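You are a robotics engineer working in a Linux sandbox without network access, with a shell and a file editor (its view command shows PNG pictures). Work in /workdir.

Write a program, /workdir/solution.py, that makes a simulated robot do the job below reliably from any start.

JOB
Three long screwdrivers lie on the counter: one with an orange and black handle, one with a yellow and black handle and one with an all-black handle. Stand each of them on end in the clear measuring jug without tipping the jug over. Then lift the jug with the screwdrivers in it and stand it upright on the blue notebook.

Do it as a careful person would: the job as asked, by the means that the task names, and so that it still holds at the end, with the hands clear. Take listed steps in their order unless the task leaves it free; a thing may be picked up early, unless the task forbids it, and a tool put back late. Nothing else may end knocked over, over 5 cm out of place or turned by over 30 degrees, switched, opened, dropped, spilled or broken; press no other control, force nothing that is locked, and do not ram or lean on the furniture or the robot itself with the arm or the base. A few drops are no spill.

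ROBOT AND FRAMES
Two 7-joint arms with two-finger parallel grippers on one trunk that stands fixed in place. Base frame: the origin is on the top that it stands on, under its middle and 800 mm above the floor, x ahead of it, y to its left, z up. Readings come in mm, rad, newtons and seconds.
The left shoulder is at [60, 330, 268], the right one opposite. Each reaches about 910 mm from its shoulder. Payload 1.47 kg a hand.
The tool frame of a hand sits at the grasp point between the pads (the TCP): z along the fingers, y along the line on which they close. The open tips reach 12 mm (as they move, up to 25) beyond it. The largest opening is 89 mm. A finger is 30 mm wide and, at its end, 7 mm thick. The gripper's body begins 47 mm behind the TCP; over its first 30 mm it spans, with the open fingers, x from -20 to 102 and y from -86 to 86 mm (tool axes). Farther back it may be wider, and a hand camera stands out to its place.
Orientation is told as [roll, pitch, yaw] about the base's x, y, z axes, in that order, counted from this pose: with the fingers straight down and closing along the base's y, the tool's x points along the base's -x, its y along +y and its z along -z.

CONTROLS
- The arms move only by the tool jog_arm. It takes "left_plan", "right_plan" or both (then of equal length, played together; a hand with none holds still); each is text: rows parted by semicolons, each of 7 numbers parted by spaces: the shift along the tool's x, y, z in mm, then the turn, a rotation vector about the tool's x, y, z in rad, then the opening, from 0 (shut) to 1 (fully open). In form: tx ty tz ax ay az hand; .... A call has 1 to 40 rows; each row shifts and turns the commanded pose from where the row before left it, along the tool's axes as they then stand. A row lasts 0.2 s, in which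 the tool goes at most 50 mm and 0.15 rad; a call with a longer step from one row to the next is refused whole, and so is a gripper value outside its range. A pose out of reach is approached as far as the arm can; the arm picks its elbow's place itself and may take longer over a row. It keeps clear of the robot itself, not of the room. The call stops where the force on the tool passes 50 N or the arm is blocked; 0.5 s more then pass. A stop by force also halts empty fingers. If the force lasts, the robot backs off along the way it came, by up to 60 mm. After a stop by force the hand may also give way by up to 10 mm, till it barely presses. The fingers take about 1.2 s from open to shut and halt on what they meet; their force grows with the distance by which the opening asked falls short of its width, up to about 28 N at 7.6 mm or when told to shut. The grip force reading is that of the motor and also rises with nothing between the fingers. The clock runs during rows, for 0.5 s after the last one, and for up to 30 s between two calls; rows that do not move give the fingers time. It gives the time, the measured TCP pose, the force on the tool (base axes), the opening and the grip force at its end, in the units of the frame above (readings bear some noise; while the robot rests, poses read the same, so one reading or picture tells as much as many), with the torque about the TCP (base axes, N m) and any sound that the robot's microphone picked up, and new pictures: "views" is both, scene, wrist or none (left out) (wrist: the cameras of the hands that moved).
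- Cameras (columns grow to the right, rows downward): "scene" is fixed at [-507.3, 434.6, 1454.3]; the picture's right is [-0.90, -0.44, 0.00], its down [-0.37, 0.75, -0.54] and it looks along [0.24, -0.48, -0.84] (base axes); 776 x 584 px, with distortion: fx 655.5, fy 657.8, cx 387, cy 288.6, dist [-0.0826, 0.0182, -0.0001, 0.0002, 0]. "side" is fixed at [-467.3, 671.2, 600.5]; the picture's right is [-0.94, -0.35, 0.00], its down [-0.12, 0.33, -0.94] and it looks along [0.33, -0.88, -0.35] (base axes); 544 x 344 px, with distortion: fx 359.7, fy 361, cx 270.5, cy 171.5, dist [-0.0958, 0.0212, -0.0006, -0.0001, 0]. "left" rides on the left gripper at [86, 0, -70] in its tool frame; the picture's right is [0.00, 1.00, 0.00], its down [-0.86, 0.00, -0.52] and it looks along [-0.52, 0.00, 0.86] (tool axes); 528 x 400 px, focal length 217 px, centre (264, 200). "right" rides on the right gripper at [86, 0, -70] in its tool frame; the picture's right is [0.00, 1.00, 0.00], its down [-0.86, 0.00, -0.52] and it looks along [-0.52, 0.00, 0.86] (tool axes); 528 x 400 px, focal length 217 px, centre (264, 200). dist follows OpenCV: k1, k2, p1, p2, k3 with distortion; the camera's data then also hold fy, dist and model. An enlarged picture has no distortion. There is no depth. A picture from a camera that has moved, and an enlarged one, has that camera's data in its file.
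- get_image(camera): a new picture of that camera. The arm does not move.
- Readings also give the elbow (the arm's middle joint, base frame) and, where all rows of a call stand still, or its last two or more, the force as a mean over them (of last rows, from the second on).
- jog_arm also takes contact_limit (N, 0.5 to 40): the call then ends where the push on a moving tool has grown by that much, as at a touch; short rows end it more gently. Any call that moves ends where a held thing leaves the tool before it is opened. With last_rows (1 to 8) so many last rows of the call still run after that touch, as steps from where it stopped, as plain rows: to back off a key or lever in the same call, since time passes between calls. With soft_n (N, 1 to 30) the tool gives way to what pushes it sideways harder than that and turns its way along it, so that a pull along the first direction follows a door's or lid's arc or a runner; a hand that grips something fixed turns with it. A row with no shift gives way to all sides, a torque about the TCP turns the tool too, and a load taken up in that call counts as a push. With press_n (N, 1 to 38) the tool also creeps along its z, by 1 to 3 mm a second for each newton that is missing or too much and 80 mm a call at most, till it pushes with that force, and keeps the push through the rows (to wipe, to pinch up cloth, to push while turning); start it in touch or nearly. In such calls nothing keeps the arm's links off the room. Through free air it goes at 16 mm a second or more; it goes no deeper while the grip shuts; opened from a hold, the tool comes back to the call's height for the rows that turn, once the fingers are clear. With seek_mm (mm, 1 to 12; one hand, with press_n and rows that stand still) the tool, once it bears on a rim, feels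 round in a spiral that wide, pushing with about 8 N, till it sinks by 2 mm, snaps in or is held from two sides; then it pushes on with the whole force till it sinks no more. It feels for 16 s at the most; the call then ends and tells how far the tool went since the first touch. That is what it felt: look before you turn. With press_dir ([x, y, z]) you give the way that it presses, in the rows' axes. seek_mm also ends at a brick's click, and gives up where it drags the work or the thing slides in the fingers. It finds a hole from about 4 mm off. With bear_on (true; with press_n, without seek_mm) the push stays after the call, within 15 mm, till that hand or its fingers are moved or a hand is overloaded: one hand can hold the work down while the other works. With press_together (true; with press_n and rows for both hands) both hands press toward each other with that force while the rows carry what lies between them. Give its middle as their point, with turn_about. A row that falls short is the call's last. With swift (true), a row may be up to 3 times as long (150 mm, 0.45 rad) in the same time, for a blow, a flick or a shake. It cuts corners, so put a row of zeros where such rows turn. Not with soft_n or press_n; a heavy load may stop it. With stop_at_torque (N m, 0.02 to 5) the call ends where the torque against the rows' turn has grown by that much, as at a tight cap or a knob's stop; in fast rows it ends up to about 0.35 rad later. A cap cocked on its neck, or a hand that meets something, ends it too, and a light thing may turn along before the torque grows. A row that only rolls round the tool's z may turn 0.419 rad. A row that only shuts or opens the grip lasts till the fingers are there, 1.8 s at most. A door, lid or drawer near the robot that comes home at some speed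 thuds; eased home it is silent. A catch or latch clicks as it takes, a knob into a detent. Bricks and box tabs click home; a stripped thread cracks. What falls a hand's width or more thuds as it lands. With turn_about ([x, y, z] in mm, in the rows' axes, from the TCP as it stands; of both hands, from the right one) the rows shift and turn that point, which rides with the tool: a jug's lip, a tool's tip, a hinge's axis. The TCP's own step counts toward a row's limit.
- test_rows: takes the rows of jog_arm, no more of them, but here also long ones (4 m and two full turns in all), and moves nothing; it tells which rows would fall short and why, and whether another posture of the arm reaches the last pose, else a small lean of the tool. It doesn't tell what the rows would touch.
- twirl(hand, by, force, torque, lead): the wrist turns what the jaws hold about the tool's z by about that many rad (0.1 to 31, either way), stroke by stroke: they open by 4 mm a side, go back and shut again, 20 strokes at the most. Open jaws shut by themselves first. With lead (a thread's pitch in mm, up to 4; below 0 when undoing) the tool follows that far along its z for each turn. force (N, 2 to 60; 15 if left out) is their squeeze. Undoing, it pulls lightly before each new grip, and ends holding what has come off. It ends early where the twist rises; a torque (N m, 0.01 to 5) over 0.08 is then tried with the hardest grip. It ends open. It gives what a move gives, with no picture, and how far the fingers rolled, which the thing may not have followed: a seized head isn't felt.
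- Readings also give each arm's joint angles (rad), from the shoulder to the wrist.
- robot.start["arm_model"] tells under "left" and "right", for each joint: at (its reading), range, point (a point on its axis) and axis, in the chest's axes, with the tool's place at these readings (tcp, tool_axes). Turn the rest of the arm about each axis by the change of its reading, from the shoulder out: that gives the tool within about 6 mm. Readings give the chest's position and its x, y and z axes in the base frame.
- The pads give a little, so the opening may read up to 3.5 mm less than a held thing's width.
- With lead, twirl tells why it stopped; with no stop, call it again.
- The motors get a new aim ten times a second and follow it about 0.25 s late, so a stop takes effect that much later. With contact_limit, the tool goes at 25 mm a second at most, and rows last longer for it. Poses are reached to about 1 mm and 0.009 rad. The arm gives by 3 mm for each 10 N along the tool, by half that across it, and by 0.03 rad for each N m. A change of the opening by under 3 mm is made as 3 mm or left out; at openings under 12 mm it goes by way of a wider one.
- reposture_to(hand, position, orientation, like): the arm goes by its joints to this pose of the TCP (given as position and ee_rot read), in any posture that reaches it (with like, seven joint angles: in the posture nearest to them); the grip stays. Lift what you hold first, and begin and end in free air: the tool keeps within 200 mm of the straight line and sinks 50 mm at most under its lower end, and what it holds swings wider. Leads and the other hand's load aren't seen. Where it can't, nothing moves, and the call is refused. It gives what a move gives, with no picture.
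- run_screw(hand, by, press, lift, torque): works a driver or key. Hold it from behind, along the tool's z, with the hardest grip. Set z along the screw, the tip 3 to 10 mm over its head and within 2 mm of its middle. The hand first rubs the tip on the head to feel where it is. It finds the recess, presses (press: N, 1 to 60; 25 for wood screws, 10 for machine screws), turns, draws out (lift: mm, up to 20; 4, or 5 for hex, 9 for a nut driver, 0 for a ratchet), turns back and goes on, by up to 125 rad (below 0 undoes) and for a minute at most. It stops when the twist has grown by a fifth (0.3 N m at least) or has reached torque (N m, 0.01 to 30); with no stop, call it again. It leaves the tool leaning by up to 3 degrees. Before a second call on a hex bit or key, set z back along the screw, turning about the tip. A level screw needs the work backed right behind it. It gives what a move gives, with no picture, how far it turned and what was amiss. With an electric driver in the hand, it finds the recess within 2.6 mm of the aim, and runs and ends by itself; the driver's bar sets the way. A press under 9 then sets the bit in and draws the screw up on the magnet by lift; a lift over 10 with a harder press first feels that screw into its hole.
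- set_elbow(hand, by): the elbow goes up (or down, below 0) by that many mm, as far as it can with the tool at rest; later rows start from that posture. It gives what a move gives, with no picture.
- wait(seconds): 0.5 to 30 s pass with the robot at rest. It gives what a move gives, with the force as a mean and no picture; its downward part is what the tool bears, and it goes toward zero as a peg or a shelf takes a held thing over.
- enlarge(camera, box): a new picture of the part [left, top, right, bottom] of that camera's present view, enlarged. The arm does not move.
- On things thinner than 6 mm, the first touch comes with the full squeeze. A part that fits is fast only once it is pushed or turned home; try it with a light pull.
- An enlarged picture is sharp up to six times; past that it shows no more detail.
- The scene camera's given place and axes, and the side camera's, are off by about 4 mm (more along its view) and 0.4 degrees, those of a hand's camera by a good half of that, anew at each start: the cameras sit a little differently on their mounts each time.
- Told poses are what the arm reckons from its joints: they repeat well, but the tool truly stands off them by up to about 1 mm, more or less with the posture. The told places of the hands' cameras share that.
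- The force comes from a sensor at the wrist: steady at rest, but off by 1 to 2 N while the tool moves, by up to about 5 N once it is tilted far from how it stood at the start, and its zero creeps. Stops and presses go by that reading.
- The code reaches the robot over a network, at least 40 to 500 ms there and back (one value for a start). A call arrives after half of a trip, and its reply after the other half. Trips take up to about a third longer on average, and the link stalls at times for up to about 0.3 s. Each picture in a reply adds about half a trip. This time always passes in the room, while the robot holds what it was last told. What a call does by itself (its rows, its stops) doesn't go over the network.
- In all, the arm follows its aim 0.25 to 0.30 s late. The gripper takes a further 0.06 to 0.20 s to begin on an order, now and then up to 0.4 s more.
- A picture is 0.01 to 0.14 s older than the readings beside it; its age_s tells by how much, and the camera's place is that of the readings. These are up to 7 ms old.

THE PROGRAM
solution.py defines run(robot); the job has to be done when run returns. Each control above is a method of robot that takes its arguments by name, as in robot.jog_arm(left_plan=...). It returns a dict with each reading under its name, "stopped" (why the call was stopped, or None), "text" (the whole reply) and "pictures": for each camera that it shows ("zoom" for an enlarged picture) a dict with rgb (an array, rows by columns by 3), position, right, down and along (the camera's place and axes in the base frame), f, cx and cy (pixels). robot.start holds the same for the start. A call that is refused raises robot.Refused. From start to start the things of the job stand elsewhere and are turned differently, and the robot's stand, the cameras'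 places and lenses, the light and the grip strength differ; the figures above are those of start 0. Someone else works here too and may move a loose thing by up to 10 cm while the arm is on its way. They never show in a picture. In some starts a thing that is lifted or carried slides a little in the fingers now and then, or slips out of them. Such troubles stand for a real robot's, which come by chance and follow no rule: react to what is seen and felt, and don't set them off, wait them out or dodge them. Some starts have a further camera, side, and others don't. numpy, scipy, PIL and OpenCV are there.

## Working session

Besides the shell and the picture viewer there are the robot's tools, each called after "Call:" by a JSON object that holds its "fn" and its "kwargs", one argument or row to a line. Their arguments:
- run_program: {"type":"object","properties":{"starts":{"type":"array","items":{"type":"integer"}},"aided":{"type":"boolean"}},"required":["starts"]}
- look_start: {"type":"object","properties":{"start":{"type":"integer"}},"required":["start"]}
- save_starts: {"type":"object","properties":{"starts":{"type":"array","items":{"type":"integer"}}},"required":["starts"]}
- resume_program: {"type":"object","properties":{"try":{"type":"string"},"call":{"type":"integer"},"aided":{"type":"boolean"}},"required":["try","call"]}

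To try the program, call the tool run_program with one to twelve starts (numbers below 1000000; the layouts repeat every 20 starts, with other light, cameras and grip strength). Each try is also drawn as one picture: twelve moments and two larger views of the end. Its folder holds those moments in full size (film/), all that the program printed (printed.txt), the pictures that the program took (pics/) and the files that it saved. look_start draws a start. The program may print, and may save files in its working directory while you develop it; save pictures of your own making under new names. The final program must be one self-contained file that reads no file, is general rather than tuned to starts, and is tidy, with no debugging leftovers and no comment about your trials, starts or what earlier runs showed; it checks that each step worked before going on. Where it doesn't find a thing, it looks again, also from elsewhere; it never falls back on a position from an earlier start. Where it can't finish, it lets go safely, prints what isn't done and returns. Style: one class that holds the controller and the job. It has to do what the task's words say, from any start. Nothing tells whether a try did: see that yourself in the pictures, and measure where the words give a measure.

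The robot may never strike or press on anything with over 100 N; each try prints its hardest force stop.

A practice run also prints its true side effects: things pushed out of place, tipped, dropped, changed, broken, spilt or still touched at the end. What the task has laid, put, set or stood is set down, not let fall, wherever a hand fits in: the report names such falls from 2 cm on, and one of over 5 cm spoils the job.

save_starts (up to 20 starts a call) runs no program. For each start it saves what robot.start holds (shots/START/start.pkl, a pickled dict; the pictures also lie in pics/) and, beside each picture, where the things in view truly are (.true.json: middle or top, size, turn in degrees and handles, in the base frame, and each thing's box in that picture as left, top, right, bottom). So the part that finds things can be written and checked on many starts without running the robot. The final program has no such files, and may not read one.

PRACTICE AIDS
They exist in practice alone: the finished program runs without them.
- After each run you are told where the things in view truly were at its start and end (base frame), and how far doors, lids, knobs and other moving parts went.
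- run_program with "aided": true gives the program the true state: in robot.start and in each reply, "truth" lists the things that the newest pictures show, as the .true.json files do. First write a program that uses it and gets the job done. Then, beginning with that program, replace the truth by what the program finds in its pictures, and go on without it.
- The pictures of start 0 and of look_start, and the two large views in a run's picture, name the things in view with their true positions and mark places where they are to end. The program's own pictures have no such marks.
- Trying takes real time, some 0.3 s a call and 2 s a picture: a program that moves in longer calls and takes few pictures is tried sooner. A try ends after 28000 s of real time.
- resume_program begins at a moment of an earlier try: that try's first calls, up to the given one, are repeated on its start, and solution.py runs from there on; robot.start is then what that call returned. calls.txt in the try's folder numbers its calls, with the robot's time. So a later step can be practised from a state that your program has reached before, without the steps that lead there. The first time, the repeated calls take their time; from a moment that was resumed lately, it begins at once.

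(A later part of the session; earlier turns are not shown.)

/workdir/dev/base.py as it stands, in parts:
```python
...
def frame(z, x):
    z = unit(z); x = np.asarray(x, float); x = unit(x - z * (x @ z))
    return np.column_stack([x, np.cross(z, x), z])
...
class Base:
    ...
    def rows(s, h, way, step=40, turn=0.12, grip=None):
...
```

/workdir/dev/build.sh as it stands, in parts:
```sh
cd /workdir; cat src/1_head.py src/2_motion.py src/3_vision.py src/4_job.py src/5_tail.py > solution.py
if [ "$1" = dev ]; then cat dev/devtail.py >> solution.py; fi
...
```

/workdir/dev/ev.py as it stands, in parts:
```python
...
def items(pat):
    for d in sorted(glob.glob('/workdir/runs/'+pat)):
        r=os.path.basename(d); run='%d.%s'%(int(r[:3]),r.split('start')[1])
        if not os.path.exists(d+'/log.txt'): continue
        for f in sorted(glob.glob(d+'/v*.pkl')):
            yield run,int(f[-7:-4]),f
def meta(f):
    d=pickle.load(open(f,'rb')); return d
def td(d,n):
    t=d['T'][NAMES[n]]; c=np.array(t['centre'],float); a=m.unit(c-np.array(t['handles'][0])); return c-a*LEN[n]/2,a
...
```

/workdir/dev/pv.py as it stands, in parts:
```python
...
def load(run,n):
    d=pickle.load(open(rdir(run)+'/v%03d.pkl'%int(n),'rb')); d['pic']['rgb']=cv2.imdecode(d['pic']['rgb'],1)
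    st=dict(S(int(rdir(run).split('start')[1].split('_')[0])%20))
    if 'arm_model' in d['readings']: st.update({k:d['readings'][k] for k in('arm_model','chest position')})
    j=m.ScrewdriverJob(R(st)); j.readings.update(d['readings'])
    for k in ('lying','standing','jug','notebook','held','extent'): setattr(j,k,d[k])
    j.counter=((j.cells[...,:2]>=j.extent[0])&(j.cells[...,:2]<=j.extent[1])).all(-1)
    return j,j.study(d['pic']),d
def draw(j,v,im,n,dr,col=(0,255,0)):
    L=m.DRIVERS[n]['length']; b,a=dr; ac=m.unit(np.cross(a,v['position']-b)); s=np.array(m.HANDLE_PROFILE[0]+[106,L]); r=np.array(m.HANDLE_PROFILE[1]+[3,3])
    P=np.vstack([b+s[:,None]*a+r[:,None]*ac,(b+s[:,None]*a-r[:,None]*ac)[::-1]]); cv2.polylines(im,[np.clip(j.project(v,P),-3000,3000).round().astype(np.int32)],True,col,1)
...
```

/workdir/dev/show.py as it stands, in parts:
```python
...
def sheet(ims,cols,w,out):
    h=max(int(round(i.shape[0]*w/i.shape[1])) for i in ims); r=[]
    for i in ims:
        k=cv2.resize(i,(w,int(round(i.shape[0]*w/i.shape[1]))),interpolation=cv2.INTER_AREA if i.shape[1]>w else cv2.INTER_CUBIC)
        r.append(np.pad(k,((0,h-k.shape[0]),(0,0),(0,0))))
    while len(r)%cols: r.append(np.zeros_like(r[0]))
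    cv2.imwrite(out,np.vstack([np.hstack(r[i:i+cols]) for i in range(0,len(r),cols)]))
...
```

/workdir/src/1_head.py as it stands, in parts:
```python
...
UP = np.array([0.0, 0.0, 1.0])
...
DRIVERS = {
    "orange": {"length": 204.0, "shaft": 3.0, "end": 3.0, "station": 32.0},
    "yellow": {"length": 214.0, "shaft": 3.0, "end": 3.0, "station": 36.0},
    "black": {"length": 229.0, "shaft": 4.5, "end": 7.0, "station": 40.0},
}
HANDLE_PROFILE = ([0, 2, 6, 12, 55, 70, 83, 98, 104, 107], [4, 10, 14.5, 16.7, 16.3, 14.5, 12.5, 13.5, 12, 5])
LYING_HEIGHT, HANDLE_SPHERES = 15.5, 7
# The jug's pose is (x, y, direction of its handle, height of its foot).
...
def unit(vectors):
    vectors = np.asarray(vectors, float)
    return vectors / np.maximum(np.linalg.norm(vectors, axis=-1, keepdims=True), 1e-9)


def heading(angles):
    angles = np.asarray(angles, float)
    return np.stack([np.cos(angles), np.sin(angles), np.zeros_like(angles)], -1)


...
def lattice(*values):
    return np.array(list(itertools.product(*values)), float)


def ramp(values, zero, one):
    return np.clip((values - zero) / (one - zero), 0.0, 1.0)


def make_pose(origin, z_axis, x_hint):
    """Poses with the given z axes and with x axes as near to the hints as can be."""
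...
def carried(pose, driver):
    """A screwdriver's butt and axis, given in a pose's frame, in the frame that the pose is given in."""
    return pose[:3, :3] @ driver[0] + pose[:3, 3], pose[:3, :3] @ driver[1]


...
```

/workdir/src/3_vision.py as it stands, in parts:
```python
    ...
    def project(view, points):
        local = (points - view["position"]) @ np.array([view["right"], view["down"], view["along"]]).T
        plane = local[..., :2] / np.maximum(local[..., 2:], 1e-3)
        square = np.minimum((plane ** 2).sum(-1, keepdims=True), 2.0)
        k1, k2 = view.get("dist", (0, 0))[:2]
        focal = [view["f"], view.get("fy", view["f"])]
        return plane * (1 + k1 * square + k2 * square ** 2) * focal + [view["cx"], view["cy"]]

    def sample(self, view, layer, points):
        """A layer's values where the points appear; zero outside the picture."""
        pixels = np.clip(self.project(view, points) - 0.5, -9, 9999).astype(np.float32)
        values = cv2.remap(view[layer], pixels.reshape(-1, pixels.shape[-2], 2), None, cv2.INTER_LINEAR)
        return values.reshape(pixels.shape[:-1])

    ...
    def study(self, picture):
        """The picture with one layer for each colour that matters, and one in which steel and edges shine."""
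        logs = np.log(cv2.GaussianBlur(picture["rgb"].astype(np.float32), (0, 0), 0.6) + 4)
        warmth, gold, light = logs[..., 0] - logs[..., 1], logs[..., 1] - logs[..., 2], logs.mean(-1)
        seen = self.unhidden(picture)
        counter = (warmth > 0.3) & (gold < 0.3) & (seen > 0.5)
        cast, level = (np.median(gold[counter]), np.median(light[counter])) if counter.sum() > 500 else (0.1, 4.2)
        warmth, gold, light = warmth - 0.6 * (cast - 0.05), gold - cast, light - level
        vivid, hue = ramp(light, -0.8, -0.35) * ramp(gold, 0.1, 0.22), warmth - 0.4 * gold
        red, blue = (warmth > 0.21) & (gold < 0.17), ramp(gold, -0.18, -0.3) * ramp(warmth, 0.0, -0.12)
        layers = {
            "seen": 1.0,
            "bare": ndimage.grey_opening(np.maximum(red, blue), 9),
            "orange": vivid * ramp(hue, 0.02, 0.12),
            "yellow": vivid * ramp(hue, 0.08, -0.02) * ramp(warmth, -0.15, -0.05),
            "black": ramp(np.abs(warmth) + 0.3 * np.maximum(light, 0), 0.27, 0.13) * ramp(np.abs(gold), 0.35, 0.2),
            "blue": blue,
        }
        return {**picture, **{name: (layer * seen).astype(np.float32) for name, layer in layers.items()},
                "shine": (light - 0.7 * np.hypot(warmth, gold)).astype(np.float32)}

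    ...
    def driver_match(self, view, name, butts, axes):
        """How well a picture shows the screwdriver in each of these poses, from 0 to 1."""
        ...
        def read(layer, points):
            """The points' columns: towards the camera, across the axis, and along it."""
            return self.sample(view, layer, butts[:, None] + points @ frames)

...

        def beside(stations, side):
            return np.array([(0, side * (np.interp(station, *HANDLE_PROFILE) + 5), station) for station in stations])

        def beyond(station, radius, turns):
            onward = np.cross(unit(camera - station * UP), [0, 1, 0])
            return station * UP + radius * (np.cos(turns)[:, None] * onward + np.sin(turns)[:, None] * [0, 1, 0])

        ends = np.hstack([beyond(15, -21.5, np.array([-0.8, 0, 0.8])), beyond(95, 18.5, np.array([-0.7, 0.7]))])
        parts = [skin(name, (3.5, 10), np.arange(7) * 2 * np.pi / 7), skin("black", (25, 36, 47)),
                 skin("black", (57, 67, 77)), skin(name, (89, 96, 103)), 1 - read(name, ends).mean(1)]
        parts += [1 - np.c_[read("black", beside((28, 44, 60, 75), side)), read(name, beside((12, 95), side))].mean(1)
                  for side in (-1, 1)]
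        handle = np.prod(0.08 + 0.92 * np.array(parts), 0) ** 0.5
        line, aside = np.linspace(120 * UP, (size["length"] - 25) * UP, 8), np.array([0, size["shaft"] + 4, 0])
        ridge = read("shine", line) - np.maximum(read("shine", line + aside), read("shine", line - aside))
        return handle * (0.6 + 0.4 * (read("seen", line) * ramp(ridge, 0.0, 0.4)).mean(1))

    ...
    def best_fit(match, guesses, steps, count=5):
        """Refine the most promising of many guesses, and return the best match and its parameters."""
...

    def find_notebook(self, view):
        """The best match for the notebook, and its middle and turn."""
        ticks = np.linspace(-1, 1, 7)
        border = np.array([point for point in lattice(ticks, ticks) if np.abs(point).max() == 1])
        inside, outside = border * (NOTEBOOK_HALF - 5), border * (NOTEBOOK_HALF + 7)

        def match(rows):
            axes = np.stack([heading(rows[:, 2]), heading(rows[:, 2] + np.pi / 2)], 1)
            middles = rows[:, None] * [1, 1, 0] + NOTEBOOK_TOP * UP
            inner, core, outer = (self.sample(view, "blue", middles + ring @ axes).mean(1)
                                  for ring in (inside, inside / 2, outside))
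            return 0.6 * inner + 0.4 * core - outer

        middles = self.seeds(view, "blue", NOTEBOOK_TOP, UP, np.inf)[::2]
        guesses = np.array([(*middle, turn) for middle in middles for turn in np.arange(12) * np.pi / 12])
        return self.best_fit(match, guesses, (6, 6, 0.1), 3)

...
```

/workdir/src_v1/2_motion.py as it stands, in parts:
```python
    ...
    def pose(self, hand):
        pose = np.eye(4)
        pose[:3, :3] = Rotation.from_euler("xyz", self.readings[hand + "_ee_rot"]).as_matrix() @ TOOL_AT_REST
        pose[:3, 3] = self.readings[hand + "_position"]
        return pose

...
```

View /workdir/my/a.png

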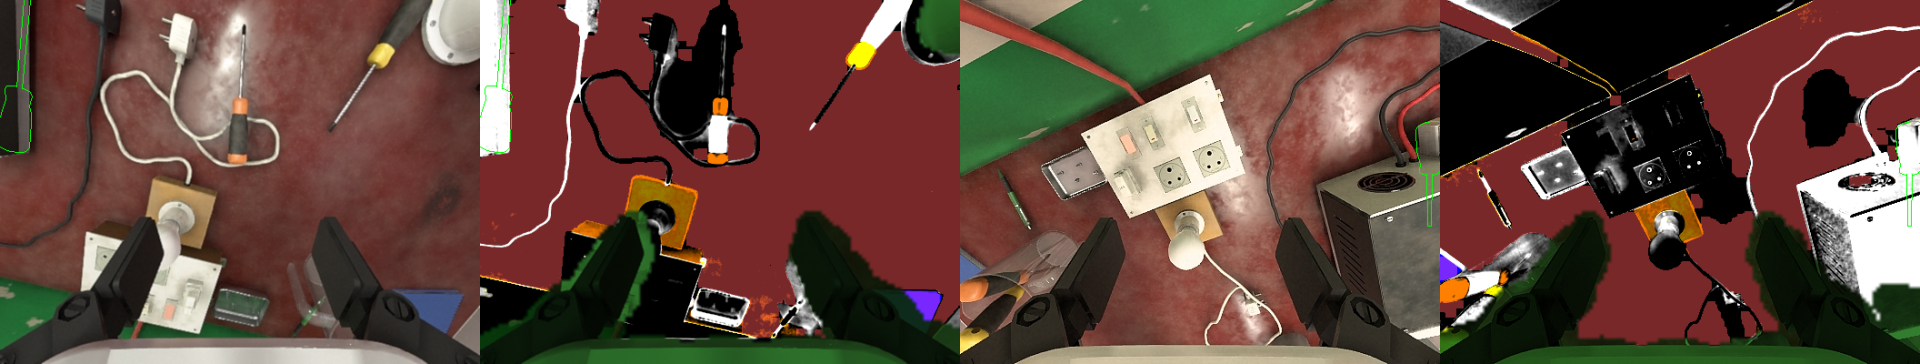

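```bash
cd /workdir && python - <<'E'
s=open('src/3_vision.py').read()
s=s.replace('''        def beside(stations, side):
''','''        def free_of(layer, points):
            return 0.25 + 0.75 * read("seen", points) - read(layer, points)

        def beside(stations, side):
''')
s=s.replace('''1 - read(name, ends).mean(1)]
        parts += [1 - np.c_[read("black", beside((28, 44, 60, 75), side)), read(name, beside((12, 95), side))].mean(1)
                  for side in (-1, 1)]
''','''free_of(name, ends).mean(1)]
        parts += [np.c_[free_of("black", beside((28, 44, 60, 75), side)), free_of(name, beside((12, 95), side))].mean(1)
                  for side in (-1, 1)]
''')
s=s.replace('''    def find_notebook(self, view):''','''    def find_held(self, view):
        """The best match for the held screwdriver between the pads, and its pose in the tool's frame."""
        hand, name, (butt, axis) = self.held
        tool, across = self.pose(hand), np.cross([0, 1, 0], axis)
        grip = butt - (butt @ axis) * axis

        def poses(rows):
            axes = np.cos(rows[..., 2:]) * axis + np.sin(rows[..., 2:]) * across
            return grip + rows[..., 1:2] * across + (butt @ axis + rows[..., :1]) * axes, axes

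        def match(rows):
            butts, axes = poses(rows)
            change = np.linalg.norm(rows / [100, 100, 1.5], axis=1)
            return self.driver_match(view, name, butts @ tool[:3, :3].T + tool[:3, 3], axes @ tool[:3, :3].T) - 0.3 * change

        guesses = lattice(np.arange(-48, 49, 6), np.arange(-20, 21, 5), np.arange(-1.2, 1.21, 0.1))
        score, row = self.best_fit(match, guesses, (3, 2.5, 0.05))
        return score, poses(row)

    def find_notebook(self, view):''')
open('src/3_vision.py','w').write(s)
E
cd dev; cat >> ev2.py <<'E'
if kind=='held':
    ims=[]
    for run,n,f in items(sys.argv[2]):
        d=meta(f)
        if not(d['held'] and d['cam'] in('left','right') and d['why'][-1] in('check_jug_in_place','check_grip','measure_held')): continue
        j,v,d=load(run,n); h,nm,dr=j.held; sc,fit=j.find_held(v); T=j.pose(h); L=LEN[nm]
        b,a=m.carried(T,dr); s0=j.driver_match(v,nm,b[None],a[None])[0]; pit=lambda d: np.degrees(np.arcsin(d[1][2]))
        tr=''
        for k in (n+1,n+2):
            try: e=meta(f[:-7]+'%03d.pkl'%k)
            except FileNotFoundError: continue
            t=m.carried(np.linalg.inv(T),td(e,nm))
            if abs(t[0][1])<5 and np.linalg.norm(t[0])<60: tr='true %s %.0f'%(t[0][::2].round(),pit(t))
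        print(run,n,nm[0],'%.2f->%.2f'%(s0,sc),'belief',dr[0][::2].round(),'%.0f'%pit(dr),'fit',fit[0][::2].round(),'%.0f'%pit(fit),tr)
        im=np.ascontiguousarray(v['rgb'][...,::-1]); draw(j,v,im,nm,(b,a),(255,0,255)); draw(j,v,im,nm,m.carried(T,fit)); cv2.putText(im,'%s:%s'%(run,n),(4,24),0,.9,(255,255,255),2); ims.append(im)
    sheet(ims[::2][:15],5,380,'/workdir/my/a.png')
E
python ev2.py held '006*'
```

```text
6.0 80 b 0.14->0.41 belief [-38.   4.] 18 fit [-37.   5.] 34 true [-42.   3.] 18
6.0 107 y 0.18->0.22 belief [-34.   6.] 18 fit [-37.   5.] 20 true [-39.   6.] 17
6.0 166 o 0.13->0.24 belief [-32.  15.] 9 fit [-32.  20.] 13 true [-29.  17.] 9
6.0 185 o 0.15->0.27 belief [-32.  15.] 9 fit [-28.  21.] 14 true [-29.  15.] 10
6.10 24 o 0.18->0.22 belief [-28.   4.] 28 fit [-30.   8.] 27 
6.10 51 b 0.16->0.19 belief [-40.  12.] 0 fit [-41.  15.] 4 
6.10 81 y 0.16->0.17 belief [-36.  14.] 9 fit [-35.  13.] 11 
6.12 75 y 0.21->0.35 belief [-32.   8.] 28 fit [-34.  11.] 34 true [-32.  12.] 27
6.12 154 o 0.09->0.15 belief [37. 10.] 18 fit [38. 12.] 21 true [36. 11.] 18
6.16 44 b 0.09->0.17 belief [38.  4.] 18 fit [49. 13.] 17 
6.16 73 y 0.14->0.31 belief [-34.  11.] 18 fit [-42.  11.] 27 true [-36.  12.] 17
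6.16 106 o 0.14->0.21 belief [-25.  16.] 9 fit [-21.  49.] -16 
6.19 70 o 0.14->0.25 belief [-30.  12.] 18 fit [-34.   9.] 16 true [-24.   0.] 28
6.19 103 b 0.32->0.44 belief [-35.   0.] 28 fit [-35.   1.] 39 true [-37.   1.] 28
6.19 116 b 0.29->0.43 belief [-35.   0.] 28 fit [-39.   8.] 34 true [-37.   1.] 28
6.19 143 y 0.28->0.34 belief [-34.  11.] 18 fit [-39.  14.] 19 true [-33.  12.] 18
6.3 24 o 0.07->0.13 belief [32. 12.] 0 fit [35. 21.] -3 true [30. 14.] 0
6.3 51 y 0.18->0.19 belief [-35.  31.] -15 fit [-35.  33.] -15 true [-33.  30.] -15
6.3 66 y 0.14->0.21 belief [-35.  31.] -15 fit [-18.  67.] -37 true [-32.  31.] -16
6.3 85 y 0.15->0.20 belief [-35.  31.] -15 fit [-27.  61.] -30 true [-33.  31.] -16
6.6 40 b 0.24->0.42 belief [-38.  10.] 18 fit [-33.  13.] 38 
6.6 74 o 0.07->0.13 belief [30. 12.] 18 fit [27. 12.] 22 
6.6 108 y 0.18->0.23 belief [-43.  12.] 0 fit [-45.  44.] -11 
6.7 38 o 0.24->0.27 belief [-30.  12.] 18 fit [-30.  10.] 26 true [-23.   1.] 25
```

View /workdir/my/a.png

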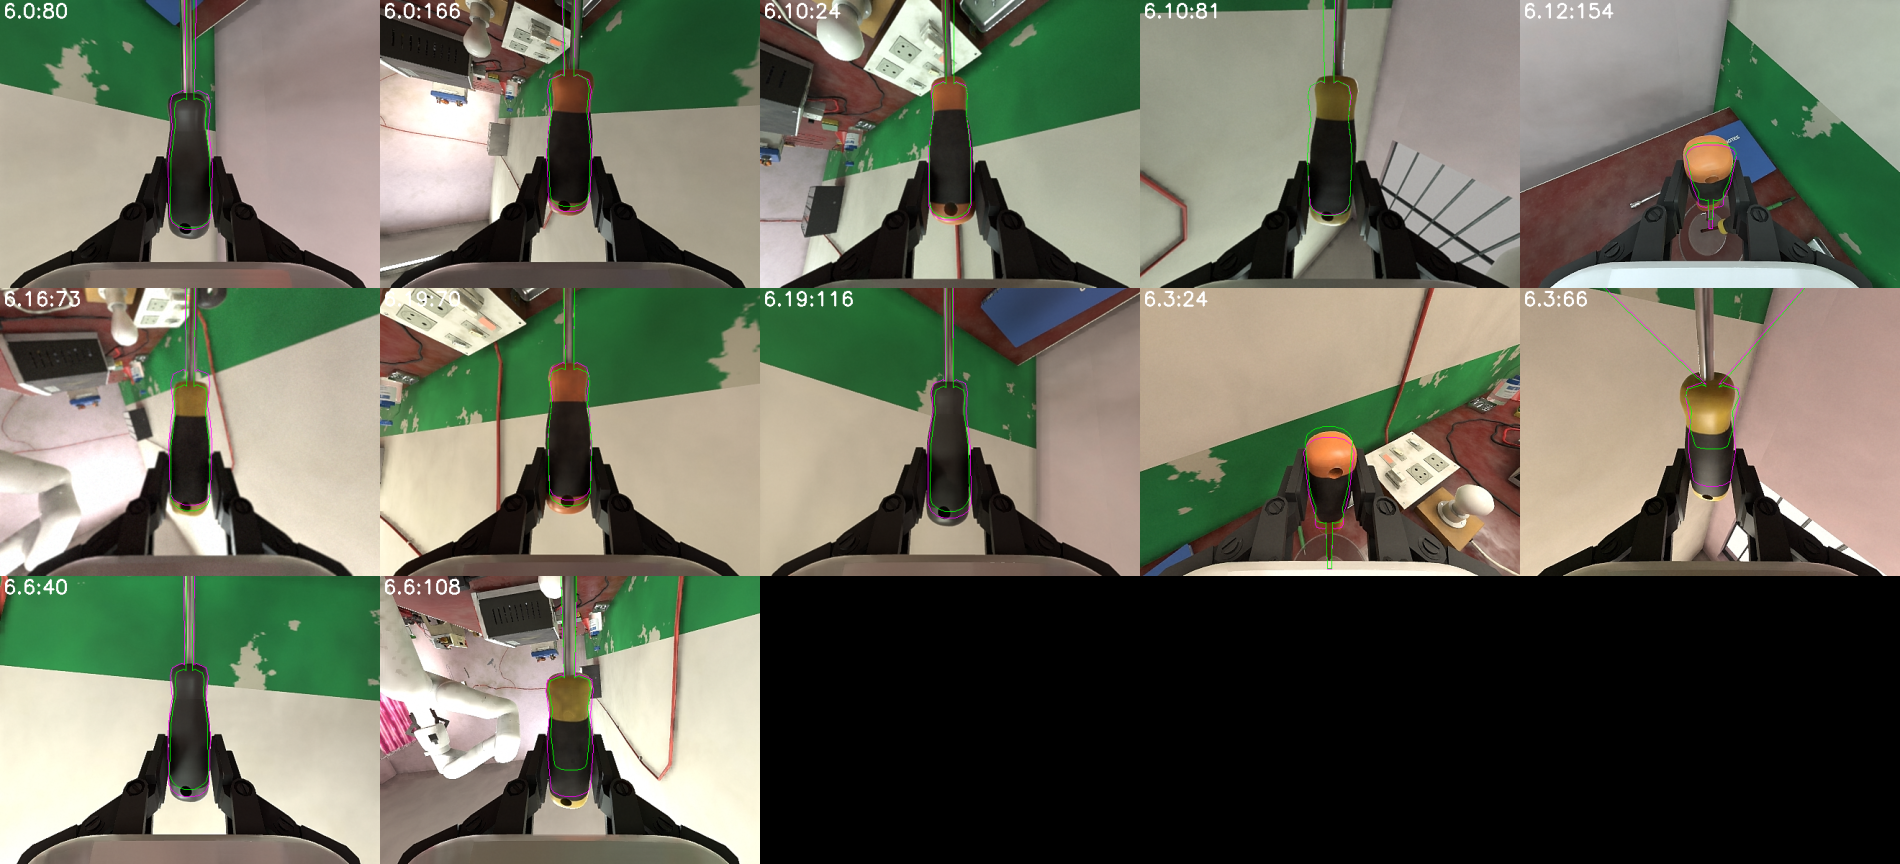

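```bash
cd /workdir && python - <<'E'
s=open('src/3_vision.py').read()
a=s.index('    def find_held'); b=s.index('    def find_notebook')
s=s[:a]+'''    def outline_match(self, view, butts, axes):
        """The share of a handle's outline, in each of these poses, along which the picture has an edge."""
        frames = make_pose(butts, axes, view["position"] - butts)[:, :3, :3].swapaxes(1, 2)
        away, _, along = (frames @ (view["position"] - butts)[..., None]).swapaxes(0, 1)
        stations, sides = lattice(np.r_[0.5, 1.5, 3, 5, 8, 12, 20:101:6, 101, 103, 104.5, 105.5, 106.5], (-1, 1)).T
        radii = np.interp(stations, *HANDLE_PROFILE)
        slopes = np.interp(stations + 0.5, *HANDLE_PROFILE) - np.interp(stations - 0.5, *HANDLE_PROFILE)
        cosines = (radii + slopes * (along - stations)) / away
        outward = heading(sides * np.arccos(np.clip(cosines, -1, 1)))
        points = butts[:, None] + (outward * radii[:, None] + stations[:, None] * UP) @ frames
        normals = unit(outward - slopes[:, None] * UP) @ frames
        contrast = [np.abs(self.sample(view, "logs", points + reach * normals)
                           - self.sample(view, "logs", points - reach * normals)).max(-1) for reach in (0.8, 2.0)]
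        weights = ramp(np.abs(cosines), 1.3, 1.0)
        return (ramp(np.array(contrast), 0.1, 0.6).mean(0) * weights).sum(1) / weights.sum(1)

    def find_held(self, view):
        """The best match for the held screwdriver between the pads, and its pose in the tool's frame."""
        hand, name, (butt, axis) = self.held
        tool, across = self.pose(hand), np.cross([0, 1, 0], axis)
        grip = butt - (butt @ axis) * axis

        def poses(rows):
            axes = np.cos(rows[..., 2:3]) * axis + np.sin(rows[..., 2:3]) * across
            return grip + rows[..., 1:2] * across + (butt @ axis + rows[..., :1]) * axes, axes

        def match(rows):
            butts, axes = poses(rows)
            butts, axes = butts + rows[:, 3:4] * [0, 1, 0], unit(axes + rows[:, 4:] * [0, 1, 0])
            change = np.linalg.norm(rows / [100, 50, 1.5, 100, 3], axis=1)
            return self.outline_match(view, butts @ tool[:3, :3].T + tool[:3, 3], axes @ tool[:3, :3].T) - 0.2 * change

        guesses = lattice(np.arange(-40, 41, 4), np.arange(-16, 17, 4), np.arange(-0.8, 0.81, 0.1), (-2.5, 0, 2.5), [0])
        score, row = self.best_fit(match, guesses, (2, 2, 0.04, 1, 0.015), 8)
        return score, poses(row)

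'''+s[b:]
s=s.replace('''        return values.reshape(pixels.shape[:-1])''','''        return values.reshape(pixels.shape[:-1] + view[layer].shape[2:])''')
s=s.replace('''"shine": (light''','''"logs": logs, "shine": (light''')
open('src/3_vision.py','w').write(s)
s=open('dev/ev2.py').read()
s=s.replace("s0=j.driver_match(v,nm,b[None],a[None])[0]","s0=j.outline_match(v,b[None],a[None])[0]")
open('dev/ev2.py','w').write(s)
E
cd dev; time python ev2.py held '006*'
```

```text
6.0 80 b 0.60->0.93 belief [-38.   4.] 18 fit [-39.   3.] 20 true [-42.   3.] 18
6.0 107 y 0.49->0.85 belief [-34.   6.] 18 fit [-37.   7.] 18 true [-39.   6.] 17
6.0 166 o 0.59->nan belief [-32.  15.] 9 fit [ 8. -3.] -37 true [-29.  17.] 9
6.0 185 o 0.67->nan belief [-32.  15.] 9 fit [ 5. -1.] -37 true [-29.  15.] 10
6.10 24 o 0.73->0.94 belief [-28.   4.] 28 fit [-22.  -1.] 34 
6.10 51 b 0.59->nan belief [-40.  12.] 0 fit [-56.  74.] -46 
6.10 81 y 0.31->0.93 belief [-36.  14.] 9 fit [-32.  14.] 10 
6.12 75 y 0.68->0.95 belief [-32.   8.] 28 fit [-32.  10.] 32 true [-32.  12.] 27
6.12 154 o 0.44->nan belief [37. 10.] 18 fit [ 56. -43.] 41 true [36. 11.] 18
6.16 44 b 0.57->nan belief [38.  4.] 18 fit [ 58. -45.] 41 
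6.16 73 y 0.52->0.94 belief [-34.  11.] 18 fit [-44.  19.] 17 true [-36.  12.] 17
6.16 106 o 0.55->nan belief [-25.  16.] 9 fit [ 8. -3.] -37 
6.19 70 o 0.76->0.95 belief [-30.  12.] 18 fit [-31.  11.] 16 true [-24.   0.] 28
6.19 103 b 0.68->0.96 belief [-35.   0.] 28 fit [-37.  -3.] 30 true [-37.   1.] 28
6.19 116 b 0.63->0.95 belief [-35.   0.] 28 fit [-38.  -2.] 28 true [-37.   1.] 28
6.19 143 y 0.70->0.92 belief [-34.  11.] 18 fit [-29.   5.] 28 true [-33.  12.] 18
6.3 24 o 0.62->nan belief [32. 12.] 0 fit [ 50. -35.] 46 true [30. 14.] 0
6.3 51 y 0.51->nan belief [-35.  31.] -15 fit [-47.  86.] -49 true [-33.  30.] -15
6.3 66 y 0.56->nan belief [-35.  31.] -15 fit [-16.  26.] -44 true [-32.  31.] -16
6.3 85 y 0.73->nan belief [-35.  31.] -15 fit [-47.  86.] -49 true [-33.  31.] -16
6.6 40 b 0.83->0.93 belief [-38.  10.] 18 fit [-39.  10.] 20 
6.6 74 o 0.60->nan belief [30. 12.] 18 fit [ 51. -38.] 41 
6.6 108 y 0.78->nan belief [-43.  12.] 0 fit [-58.  76.] -46 
6.7 38 o 0.60->0.95 belief [-30.  12.] 18 fit [-27.  13.] 24 true [-23.   1.] 25sol:702: RuntimeWarning: invalid value encountered in divide

real	0m14.770s
user	0m14.944s
sys	0m0.216s
```

```bash
cd /workdir && sed -i 's|\* weights).sum(1) / weights.sum(1)|* weights).sum(1) / (weights.sum(1) + 4)|' src/3_vision.py && cd dev && sed -i 's/sheet(ims\[::2\]\[:15\],5,380/sheet([cv2.resize(ims[k][60:340,180:350],None,fx=2,fy=2) for k in (4,8,9,10,12,15,16,18,21,23)],5,340/' ev2.py && python ev2.py held '006*' | cut -c1-100
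```

```text
6.0 80 b 0.55->0.85 belief [-38.   4.] 18 fit [-39.   3.] 20 true [-42.   3.] 18
6.0 107 y 0.45->0.78 belief [-34.   6.] 18 fit [-37.   7.] 18 true [-39.   6.] 17
6.0 166 o 0.54->0.86 belief [-32.  15.] 9 fit [-28.  15.] 12 true [-29.  17.] 9
6.0 185 o 0.62->0.80 belief [-32.  15.] 9 fit [-25.  10.] 22 true [-29.  15.] 10
6.10 24 o 0.67->0.86 belief [-28.   4.] 28 fit [-24.   2.] 31 
6.10 51 b 0.54->0.80 belief [-40.  12.] 0 fit [-39.   4.] 3 
6.10 81 y 0.29->0.85 belief [-36.  14.] 9 fit [-32.  14.] 10 
6.12 75 y 0.63->0.87 belief [-32.   8.] 28 fit [-32.  10.] 32 true [-32.  12.] 27
6.12 154 o 0.39->0.72 belief [37. 10.] 18 fit [38. 13.] 18 true [36. 11.] 18
6.16 44 b 0.51->0.67 belief [38.  4.] 18 fit [ 45. -15.] 26 
6.16 73 y 0.48->0.86 belief [-34.  11.] 18 fit [-44.  19.] 17 true [-36.  12.] 17
6.16 106 o 0.50->0.79 belief [-25.  16.] 9 fit [-30.  22.] 11 
6.19 70 o 0.70->0.88 belief [-30.  12.] 18 fit [-31.  11.] 16 true [-24.   0.] 28
6.19 103 b 0.63->0.88 belief [-35.   0.] 28 fit [-37.  -3.] 30 true [-37.   1.] 28
6.19 116 b 0.58->0.87 belief [-35.   0.] 28 fit [-38.  -2.] 28 true [-37.   1.] 28
6.19 143 y 0.65->0.85 belief [-34.  11.] 18 fit [-29.   5.] 28 true [-33.  12.] 18
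6.3 24 o 0.56->0.76 belief [32. 12.] 0 fit [38. -1.] 9 true [30. 14.] 0
6.3 51 y 0.46->0.80 belief [-35.  31.] -15 fit [-33.  25.] -11 true [-33.  30.] -15
6.3 66 y 0.50->0.79 belief [-35.  31.] -15 fit [-34.  26.] -9 true [-32.  31.] -16
6.3 85 y 0.66->0.79 belief [-35.  31.] -15 fit [-34.  26.] -11 true [-33.  31.] -16
6.6 40 b 0.77->0.86 belief [-38.  10.] 18 fit [-39.  10.] 20 
6.6 74 o 0.54->0.72 belief [30. 12.] 18 fit [32.  9.] 22 
6.6 108 y 0.71->0.81 belief [-43.  12.] 0 fit [-44.  15.] 0 
6.7 38 o 0.56->0.87 belief [-30.  12.] 18 fit [-27.  13.] 24 true [-23.   1.] 25
```

View /workdir/my/a.png

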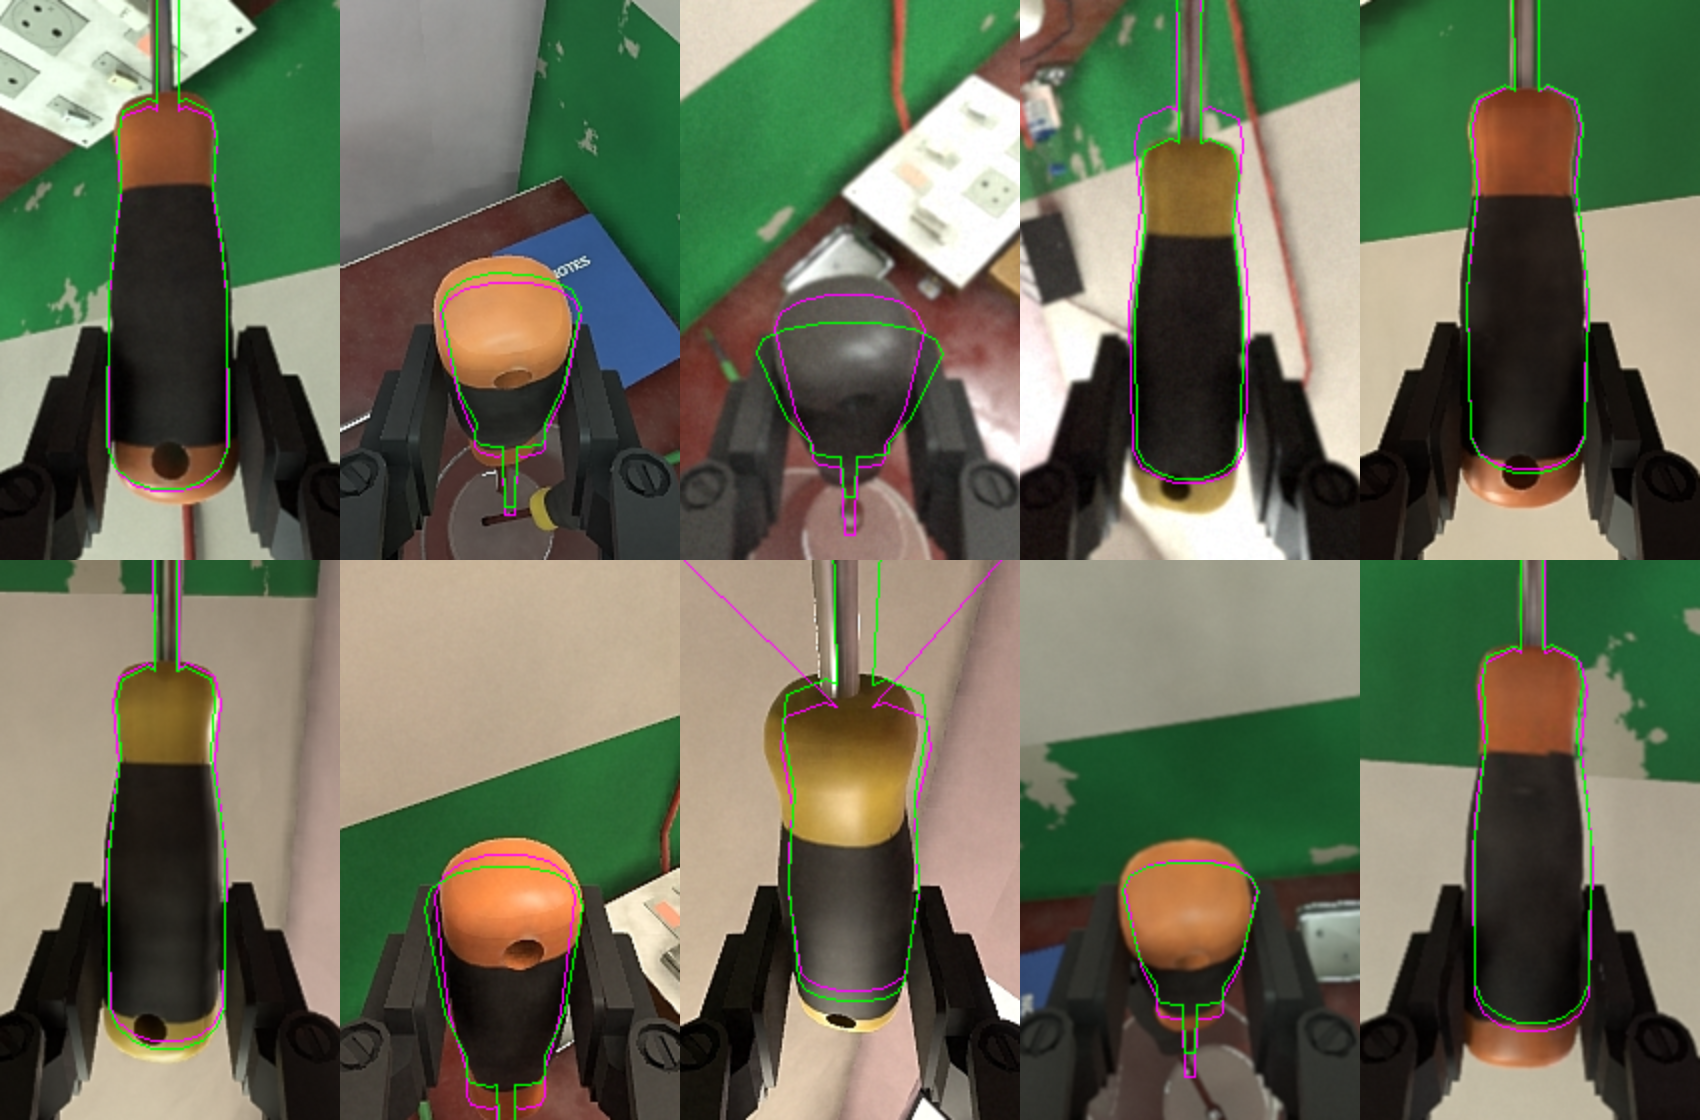

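```bash
cd /workdir && python - <<'E'
s=open('src/3_vision.py').read()
a=s.index('    def outline_match'); b=s.index('    def find_held')
s=s[:a]+'''    def outline_match(self, view, butts, axes):
        """The share of a handle's outline and seams, in each of these poses, along which the picture has an edge."""
        frames = make_pose(butts, axes, view["position"] - butts)[:, :3, :3].swapaxes(1, 2)
        away, _, along = (frames @ (view["position"] - butts)[..., None]).swapaxes(0, 1)
        stations, sides = np.vstack([lattice(np.r_[0.5, 1.5, 3, 5, 8, 12, 20:101:6, 101, 103, 104.5, 105.5, 106.5], (-1, 1)),
                                     lattice(HANDLE_SEAMS, np.linspace(-0.5, 0.5, 8))]).T
        radii, seam = np.interp(stations, *HANDLE_PROFILE), np.abs(sides)[:, None] < 1
        slopes = np.interp(stations + 0.5, *HANDLE_PROFILE) - np.interp(stations - 0.5, *HANDLE_PROFILE)
        cosines = (radii + slopes * (along - stations)) / away
        outward = heading(sides * np.arccos(np.clip(cosines, -1, 1)))
        points = butts[:, None] + (outward * radii[:, None] + stations[:, None] * UP) @ frames
        normals = np.where(seam, UP, unit(outward - slopes[:, None] * UP)) @ frames
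        contrast = [np.abs(self.sample(view, "logs", points + reach * normals)
                           - self.sample(view, "logs", points - reach * normals)).max(-1) for reach in (0.8, 2.0)]
        weights = ramp(np.abs(cosines), 1.3, 1.0)
        return (ramp(np.array(contrast), 0.1, 0.6).mean(0) * weights).sum(1) / (weights.sum(1) + 4)

'''+s[b:]
s=s.replace('''            change = np.linalg.norm(rows / [100, 50, 1.5, 100, 3], axis=1)
''','''            change = np.minimum(np.linalg.norm(rows[:, :3] / [25, 16, 0.35], axis=1), 1)
''').replace("- 0.2 * change","- 0.12 * change")
open('src/3_vision.py','w').write(s)
s=open('src/1_head.py').read()
s=s.replace("LYING_HEIGHT, HANDLE_SPHERES = 15.5, 7","HANDLE_SEAMS, HANDLE_SPHERES, LYING_HEIGHT = (17.5, 83.0), 7, 15.5")
open('src/1_head.py','w').write(s)
E
cd dev; cat >> ev2.py <<'E'
if kind=='held2':
    for run,n,f in items(sys.argv[2]):
        d=meta(f)
        if not(d['held'] and d['cam'] in('left','right') and d['why'][-1] in('check_jug_in_place','check_grip','measure_held')): continue
        j,v,d=load(run,n); h,nm,(b,a)=j.held; L=LEN[nm]; out=[]; ac=np.cross([0,1,0],a); g=b-(b@a)*a
        for ds,dz,dp in ((0,0,0),(20,0,0),(0,8,.4),(-10,0,-.4)):
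            A=np.cos(dp)*a+np.sin(dp)*ac; j.held=(h,nm,(g+dz*ac+(b@a+ds)*A,A)); sc,fit=j.find_held(v); e=fit[0]+L*fit[1]-b-L*a
            out.append('%.2f %3.0f %3.0f'%(sc,e@a,e@ac))
        print(run,n,nm[0],'flip%+.0f'%np.sign(a[0]),' | '.join(out))
E
python ev2.py held2 '006*'
```

```text
6.0 80 b flip+1 0.71  -1  -5 | 0.63  -1  -7 | 0.64 -88 170 | 0.61  -4 -39
6.0 107 y flip+1 0.77  -2  -2 | 0.68  -2  -2 | 0.69 -69 162 | 0.66  -2  -3
6.0 166 o flip+1 0.86   3  -6 | 0.80   3  -7 | 0.76   3  -8 | 0.76   3  -8
6.0 185 o flip+1 0.78   3  -7 | 0.72   3  -7 | 0.69   2  -5 | 0.69   2 -10
6.10 24 o flip+1 0.85   2   0 | 0.77   2   8 | 0.74   2  10 | 0.74   1  11
6.10 51 b flip+1 0.67  -5 147 | 0.67  -5 147 | 0.71  -2 142 | 0.60   1  -1
6.10 81 y flip+1 0.83   2  -4 | 0.77   3  -3 | 0.74   3  -6 | 0.74   2  -6
6.12 75 y flip+1 0.87  -0 -10 | 0.80  -0 -10 | 0.78  -0 -10 | 0.78  -0 -10
6.12 154 o flip-1 0.61  -2  13 | 0.53   0  14 | 0.52  -4  14 | 0.52  -4  13
6.16 44 b flip-1 0.48 -52  34 | 0.43   3  40 | 0.44 -110 161 | 0.52 -54  34
6.16 73 y flip+1 0.84  -8 -11 | 0.77  -8 -15 | 0.77  -8 -15 | 0.77  -8 -15
6.16 106 o flip+1 0.77  -4  -1 | 0.69  -5  -1 | 0.67  -5  -4 | 0.69  -5  -1
6.19 70 o flip+1 0.87  -1   9 | 0.79  -1  10 | 0.78  -1  10 | 0.77  -1  11
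6.19 103 b flip+1 0.73  -3  -6 | 0.64  -3 -15 | 0.73 -94 218 | 0.65  -3 -22
6.19 116 b flip+1 0.73  -2  -6 | 0.64  -2 -20 | 0.72 -94 217 | 0.65  -3 -25
6.19 143 y flip+1 0.84  -0  -5 | 0.76  -0 -12 | 0.74  -0 -12 | 0.74  -0 -11
6.3 24 o flip-1 0.74  -2  14 | 0.66  -1  15 | 0.65  -5  15 | 0.65  -5  14
6.3 51 y flip+1 0.78   0  -7 | 0.67 -21  86 | 0.75 -21  86 | 0.66 -22  82
6.3 66 y flip+1 0.78   0  -5 | 0.66 -21  89 | 0.74 -16  85 | 0.68  -2 -10
6.3 85 y flip+1 0.74   0  -3 | 0.66   1  -3 | 0.68 -27  83 | 0.64  -2 -11
6.6 40 b flip+1 0.73  -1  -8 | 0.65  -1 -13 | 0.68 -94 166 | 0.64  -2 -40
6.6 74 o flip-1 0.63   1   1 | 0.56   1   2 | 0.52   2  19 | 0.52  -3  18
6.6 108 y flip+1 0.82   0  -3 | 0.73   0  -4 | 0.71   0  -5 | 0.71  -0  -5
6.7 38 o flip+1 0.81  -1   1 | 0.74  -1  -0 | 0.73  -1  -1 | 0.74 -10 -45
```

```bash
cd /workdir && python - <<'E'
s=open('src/3_vision.py').read()
a=s.index('    def outline_match'); b=s.index('    def find_held')
s=s[:a]+'''    def outline_match(self, view, name, butts, axes):
        """The share of a screwdriver's outline and seams, in each of these poses, that the picture has edges on."""
        frames = make_pose(butts, axes, view["position"] - butts)[:, :3, :3].swapaxes(1, 2)
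        away, _, along = (frames @ (view["position"] - butts)[..., None]).swapaxes(0, 1)
        outline = lattice(np.r_[0.5, 1.5, 3, 5, 8, 12, 20:101:6, 101, 103, 104.5, 105.5, 106.5, 111:147:5], (-1, 1))
        seams = lattice(HANDLE_SEAMS, np.linspace(-0.5, 0.5, 8))
        stations, sides = (outline if name == "black" else np.vstack([outline, seams])).T
        radii = np.interp(stations, *HANDLE_PROFILE, right=DRIVERS[name]["shaft"])
        slopes = np.interp(stations + 0.5, *HANDLE_PROFILE) - np.interp(stations - 0.5, *HANDLE_PROFILE)
        cosines = (radii + slopes * (along - stations)) / away
        outward = heading(sides * np.arccos(np.clip(cosines, -1, 1)))
        points = butts[:, None] + (outward * radii[:, None] + stations[:, None] * UP) @ frames
        normals = np.where(np.abs(sides)[:, None] < 1, UP, unit(outward - slopes[:, None] * UP)) @ frames
        contrast = [np.abs(self.sample(view, "logs", points + reach * normals)
                           - self.sample(view, "logs", points - reach * normals)).max(-1) for reach in (0.8, 2.0)]
        weights = ramp(np.abs(cosines), 1.3, 1.0)
        return (ramp(np.array(contrast), 0.1, 0.6).mean(0) * weights).sum(1) / (weights.sum(1) + 4)

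'''+s[b:]
s=s.replace("self.outline_match(view, butts @","self.outline_match(view, name, butts @")
open('src/3_vision.py','w').write(s)
s=open('dev/ev2.py').read()
s=s.replace("outline_match(v,b[None]","outline_match(v,nm,b[None]")
open('dev/ev2.py','w').write(s)
E
cd dev; python ev2.py held2 '006*' | cut -c1-90
```

```text
6.0 80 b flip+1 0.84  -1  -5 | 0.75  -2 -18 | 0.72  -2  -5 | 0.76  -6 -56
6.0 107 y flip+1 0.77  -2  -2 | 0.68  -2  -3 | 0.68 -87 163 | 0.66  -3  -2
6.0 166 o flip+1 0.84   3  -7 | 0.78   3  -7 | 0.75   3  -7 | 0.75   3  -7
6.0 185 o flip+1 0.77   2  -8 | 0.70   2  -8 | 0.72 -92 107 | 0.69   2  -8
6.10 24 o flip+1 0.87   2   1 | 0.79   2   8 | 0.75   1  11 | 0.76   2   9
6.10 51 b flip+1 0.75  -1 -20 | 0.69  -1 -20 | 0.67  -2 -25 | 0.70  -4 -34
6.10 81 y flip+1 0.83   2 -11 | 0.76   2 -11 | 0.73   3  -5 | 0.74   2 -11
6.12 75 y flip+1 0.88  -0 -10 | 0.81  -0 -11 | 0.80  -0 -10 | 0.80  -0 -10
6.12 154 o flip-1 0.70 -56  52 | 0.69  -2  85 | 0.77 -25  82 | 0.66 -57  51
6.16 44 b flip-1 0.50  -8  -2 | 0.53  51  35 | 0.57 -109 159 | 0.43 -14  -5
6.16 73 y flip+1 0.83  -8 -12 | 0.77  -8 -13 | 0.77  -8 -13 | 0.77  -8 -13
6.16 106 o flip+1 0.76  -5  -6 | 0.72 -71 138 | 0.70 -83 124 | 0.68  -5  -5
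6.19 70 o flip+1 0.88  -1   8 | 0.80  -1  10 | 0.78  -1  10 | 0.78  -1  11
6.19 103 b flip+1 0.85  -3 -10 | 0.77  -3 -17 | 0.76 -119 156 | 0.80  -4 -46
6.19 116 b flip+1 0.85  -3  -6 | 0.78  -2 -27 | 0.77  -2 -27 | 0.81  -3 -44
6.19 143 y flip+1 0.85  -0  -3 | 0.76  -0 -12 | 0.74  -1 -12 | 0.74  -1 -13
6.3 24 o flip-1 0.71 -65  96 | 0.71 -22 155 | 0.71 -27 149 | 0.55  -4  13
6.3 51 y flip+1 0.72   0  -7 | 0.70 -41  92 | 0.79 -20  87 | 0.72 -15  99
6.3 66 y flip+1 0.68  -3  -9 | 0.66 -34 105 | 0.72 -20  88 | 0.63 -18  83
6.3 85 y flip+1 0.73  -0  -5 | 0.71 -22 100 | 0.74 -18 101 | 0.63  -3 -13
6.6 40 b flip+1 0.84  -1  -9 | 0.78  -1 -37 | 0.77  -2 -42 | 0.80  -2 -44
6.6 74 o flip-1 0.71 -44  48 | 0.67  -5  65 | 0.57 -68 126 | 0.72 -61  38
6.6 108 y flip+1 0.77   0  -3 | 0.68   0  -4 | 0.66   0  -4 | 0.66  -0  -5
6.7 38 o flip+1 0.84  -1   1 | 0.77  -1  -0 | 0.76  -1  -1 | 0.76  -1  -0
```

```bash
cd /workdir && python - <<'E'
s=open('src/3_vision.py').read()
a=s.index('    def outline_match'); b=s.index('    def find_held')
s=s[:a]+'''    def outline_match(self, view, name, butts, axes):
        """How many pixels of a screwdriver's outline and seams lie on edges in each of these poses, less the others."""
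        frames = make_pose(butts, axes, view["position"] - butts)[:, :3, :3].swapaxes(1, 2)
        away, _, along = (frames @ (view["position"] - butts)[..., None]).swapaxes(0, 1)

        def on_edges(stations, sides):
            radii = np.interp(stations, *HANDLE_PROFILE, right=DRIVERS[name]["shaft"])
            slopes = np.interp(stations + 0.5, *HANDLE_PROFILE) - np.interp(stations - 0.5, *HANDLE_PROFILE)
            outward = heading(sides * np.arccos(np.clip((radii + slopes * (along - stations)) / away, -1, 1)))
            points = butts[:, None] + (outward * radii[:, None] + stations[:, None] * UP) @ frames
            normals = np.where(np.abs(sides)[:, None] < 1, UP, unit(outward - slopes[:, None] * UP)) @ frames
            contrast = [np.abs(self.sample(view, "logs", points + reach * normals)
                               - self.sample(view, "logs", points - reach * normals)).max(-1) for reach in (0.8, 2.0)]
            lengths = np.minimum(np.linalg.norm(np.gradient(self.project(view, points), axis=1), axis=-1), 15)
            return ((ramp(np.array(contrast), 0.1, 0.6).mean(0) - 0.35) * lengths).sum(1)

        handle = np.r_[0, 0.5, 1.5, 3, 5, 8, 12, 16:101:6, 102, 104, 105, 106, 106.5]
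        curves = [lattice(stations, [side]) for stations in (handle, np.arange(110, 146, 5)) for side in (-1, 1)]
        curves += [lattice([seam], np.linspace(-0.7, 0.7, 8)) for seam in HANDLE_SEAMS if name != "black"]
        return sum(on_edges(*curve.T) for curve in curves) / 400

'''+s[b:]
open('src/3_vision.py','w').write(s)
E
cd dev; python ev2.py held2 '006*' | cut -c1-90
```

```text
6.0 80 b flip+1 0.86  -2  -4 | 0.77  -1  -6 | 0.76  -2 -10 | 0.76  -2  -5
6.0 107 y flip+1 0.87  -2  -3 | 0.78  -2  -4 | 0.76  -2  -4 | 0.76  -2  -7
6.0 166 o flip+1 1.09   3  -4 | 1.03   3  -4 | 0.99   3  -3 | 0.99   3  -4
6.0 185 o flip+1 0.93   1 -19 | 0.84   3  -8 | 0.82   2 -13 | 0.79   1 -33
6.10 24 o flip+1 1.04   1   1 | 0.94   1  -7 | 0.94   1   0 | 0.94   1   4
6.10 51 b flip+1 0.84  -1 -17 | 0.76  -1 -20 | 0.76  -1 -17 | 0.76  -2 -23
6.10 81 y flip+1 1.10   2  -8 | 1.05   2  -9 | 1.01   2  -8 | 1.01   2  -8
6.12 75 y flip+1 0.95  -0 -10 | 0.88  -0 -10 | 0.87  -0 -11 | 0.87  -0 -10
6.12 154 o flip-1 0.37  -3   9 | 0.29 -25 -87 | 0.28  -4  13 | 0.28 -18 -75
6.16 44 b flip-1 0.24 -14  17 | 0.22 -14  18 | 0.26 -115 151 | 0.30 -62  10
6.16 73 y flip+1 0.95  -7  -6 | 0.88  -8 -10 | 0.88  -7  -9 | 0.88  -7 -10
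6.16 106 o flip+1 0.89  -5  -3 | 0.81  -5  -3 | 0.82  -5  -3 | 0.81  -7 -20
6.19 70 o flip+1 1.13  -2   9 | 1.04  -1  10 | 1.03  -1  11 | 1.03  -1  10
6.19 103 b flip+1 0.85  -3 -13 | 0.79  -3 -27 | 0.78  -3 -28 | 0.82  -5 -48
6.19 116 b flip+1 0.87  -3 -28 | 0.81  -3 -28 | 0.80  -3 -29 | 0.81  -4 -39
6.19 143 y flip+1 0.99  -0  -1 | 0.89  -0  -2 | 0.87  -0  -5 | 0.87  -0  -2
6.3 24 o flip-1 0.53  -4  13 | 0.45  -5  14 | 0.45  -5  13 | 0.45  -5  14
6.3 51 y flip+1 0.81   2  -7 | 0.75   3  -7 | 0.71  -2 -13 | 0.71  -2 -12
6.3 66 y flip+1 0.80  -2  -8 | 0.71  -2  -8 | 0.69  -2  -8 | 0.68  -2 -10
6.3 85 y flip+1 0.84  -2 -11 | 0.79   3   0 | 0.71   3  -4 | 0.76  -2  -9
6.6 40 b flip+1 0.85   0 -15 | 0.78  -0 -17 | 0.76  -1 -31 | 0.79  -1 -33
6.6 74 o flip-1 0.39   0   1 | 0.31   0   1 | 0.29  -0   1 | 0.29  -0   1
6.6 108 y flip+1 0.87   1  -0 | 0.78  -0  -4 | 0.75   1  -1 | 0.76  -0  -4
6.7 38 o flip+1 1.06  -1   1 | 0.99  -1  -5 | 0.98  -1  -5 | 0.98  -1  -5
```

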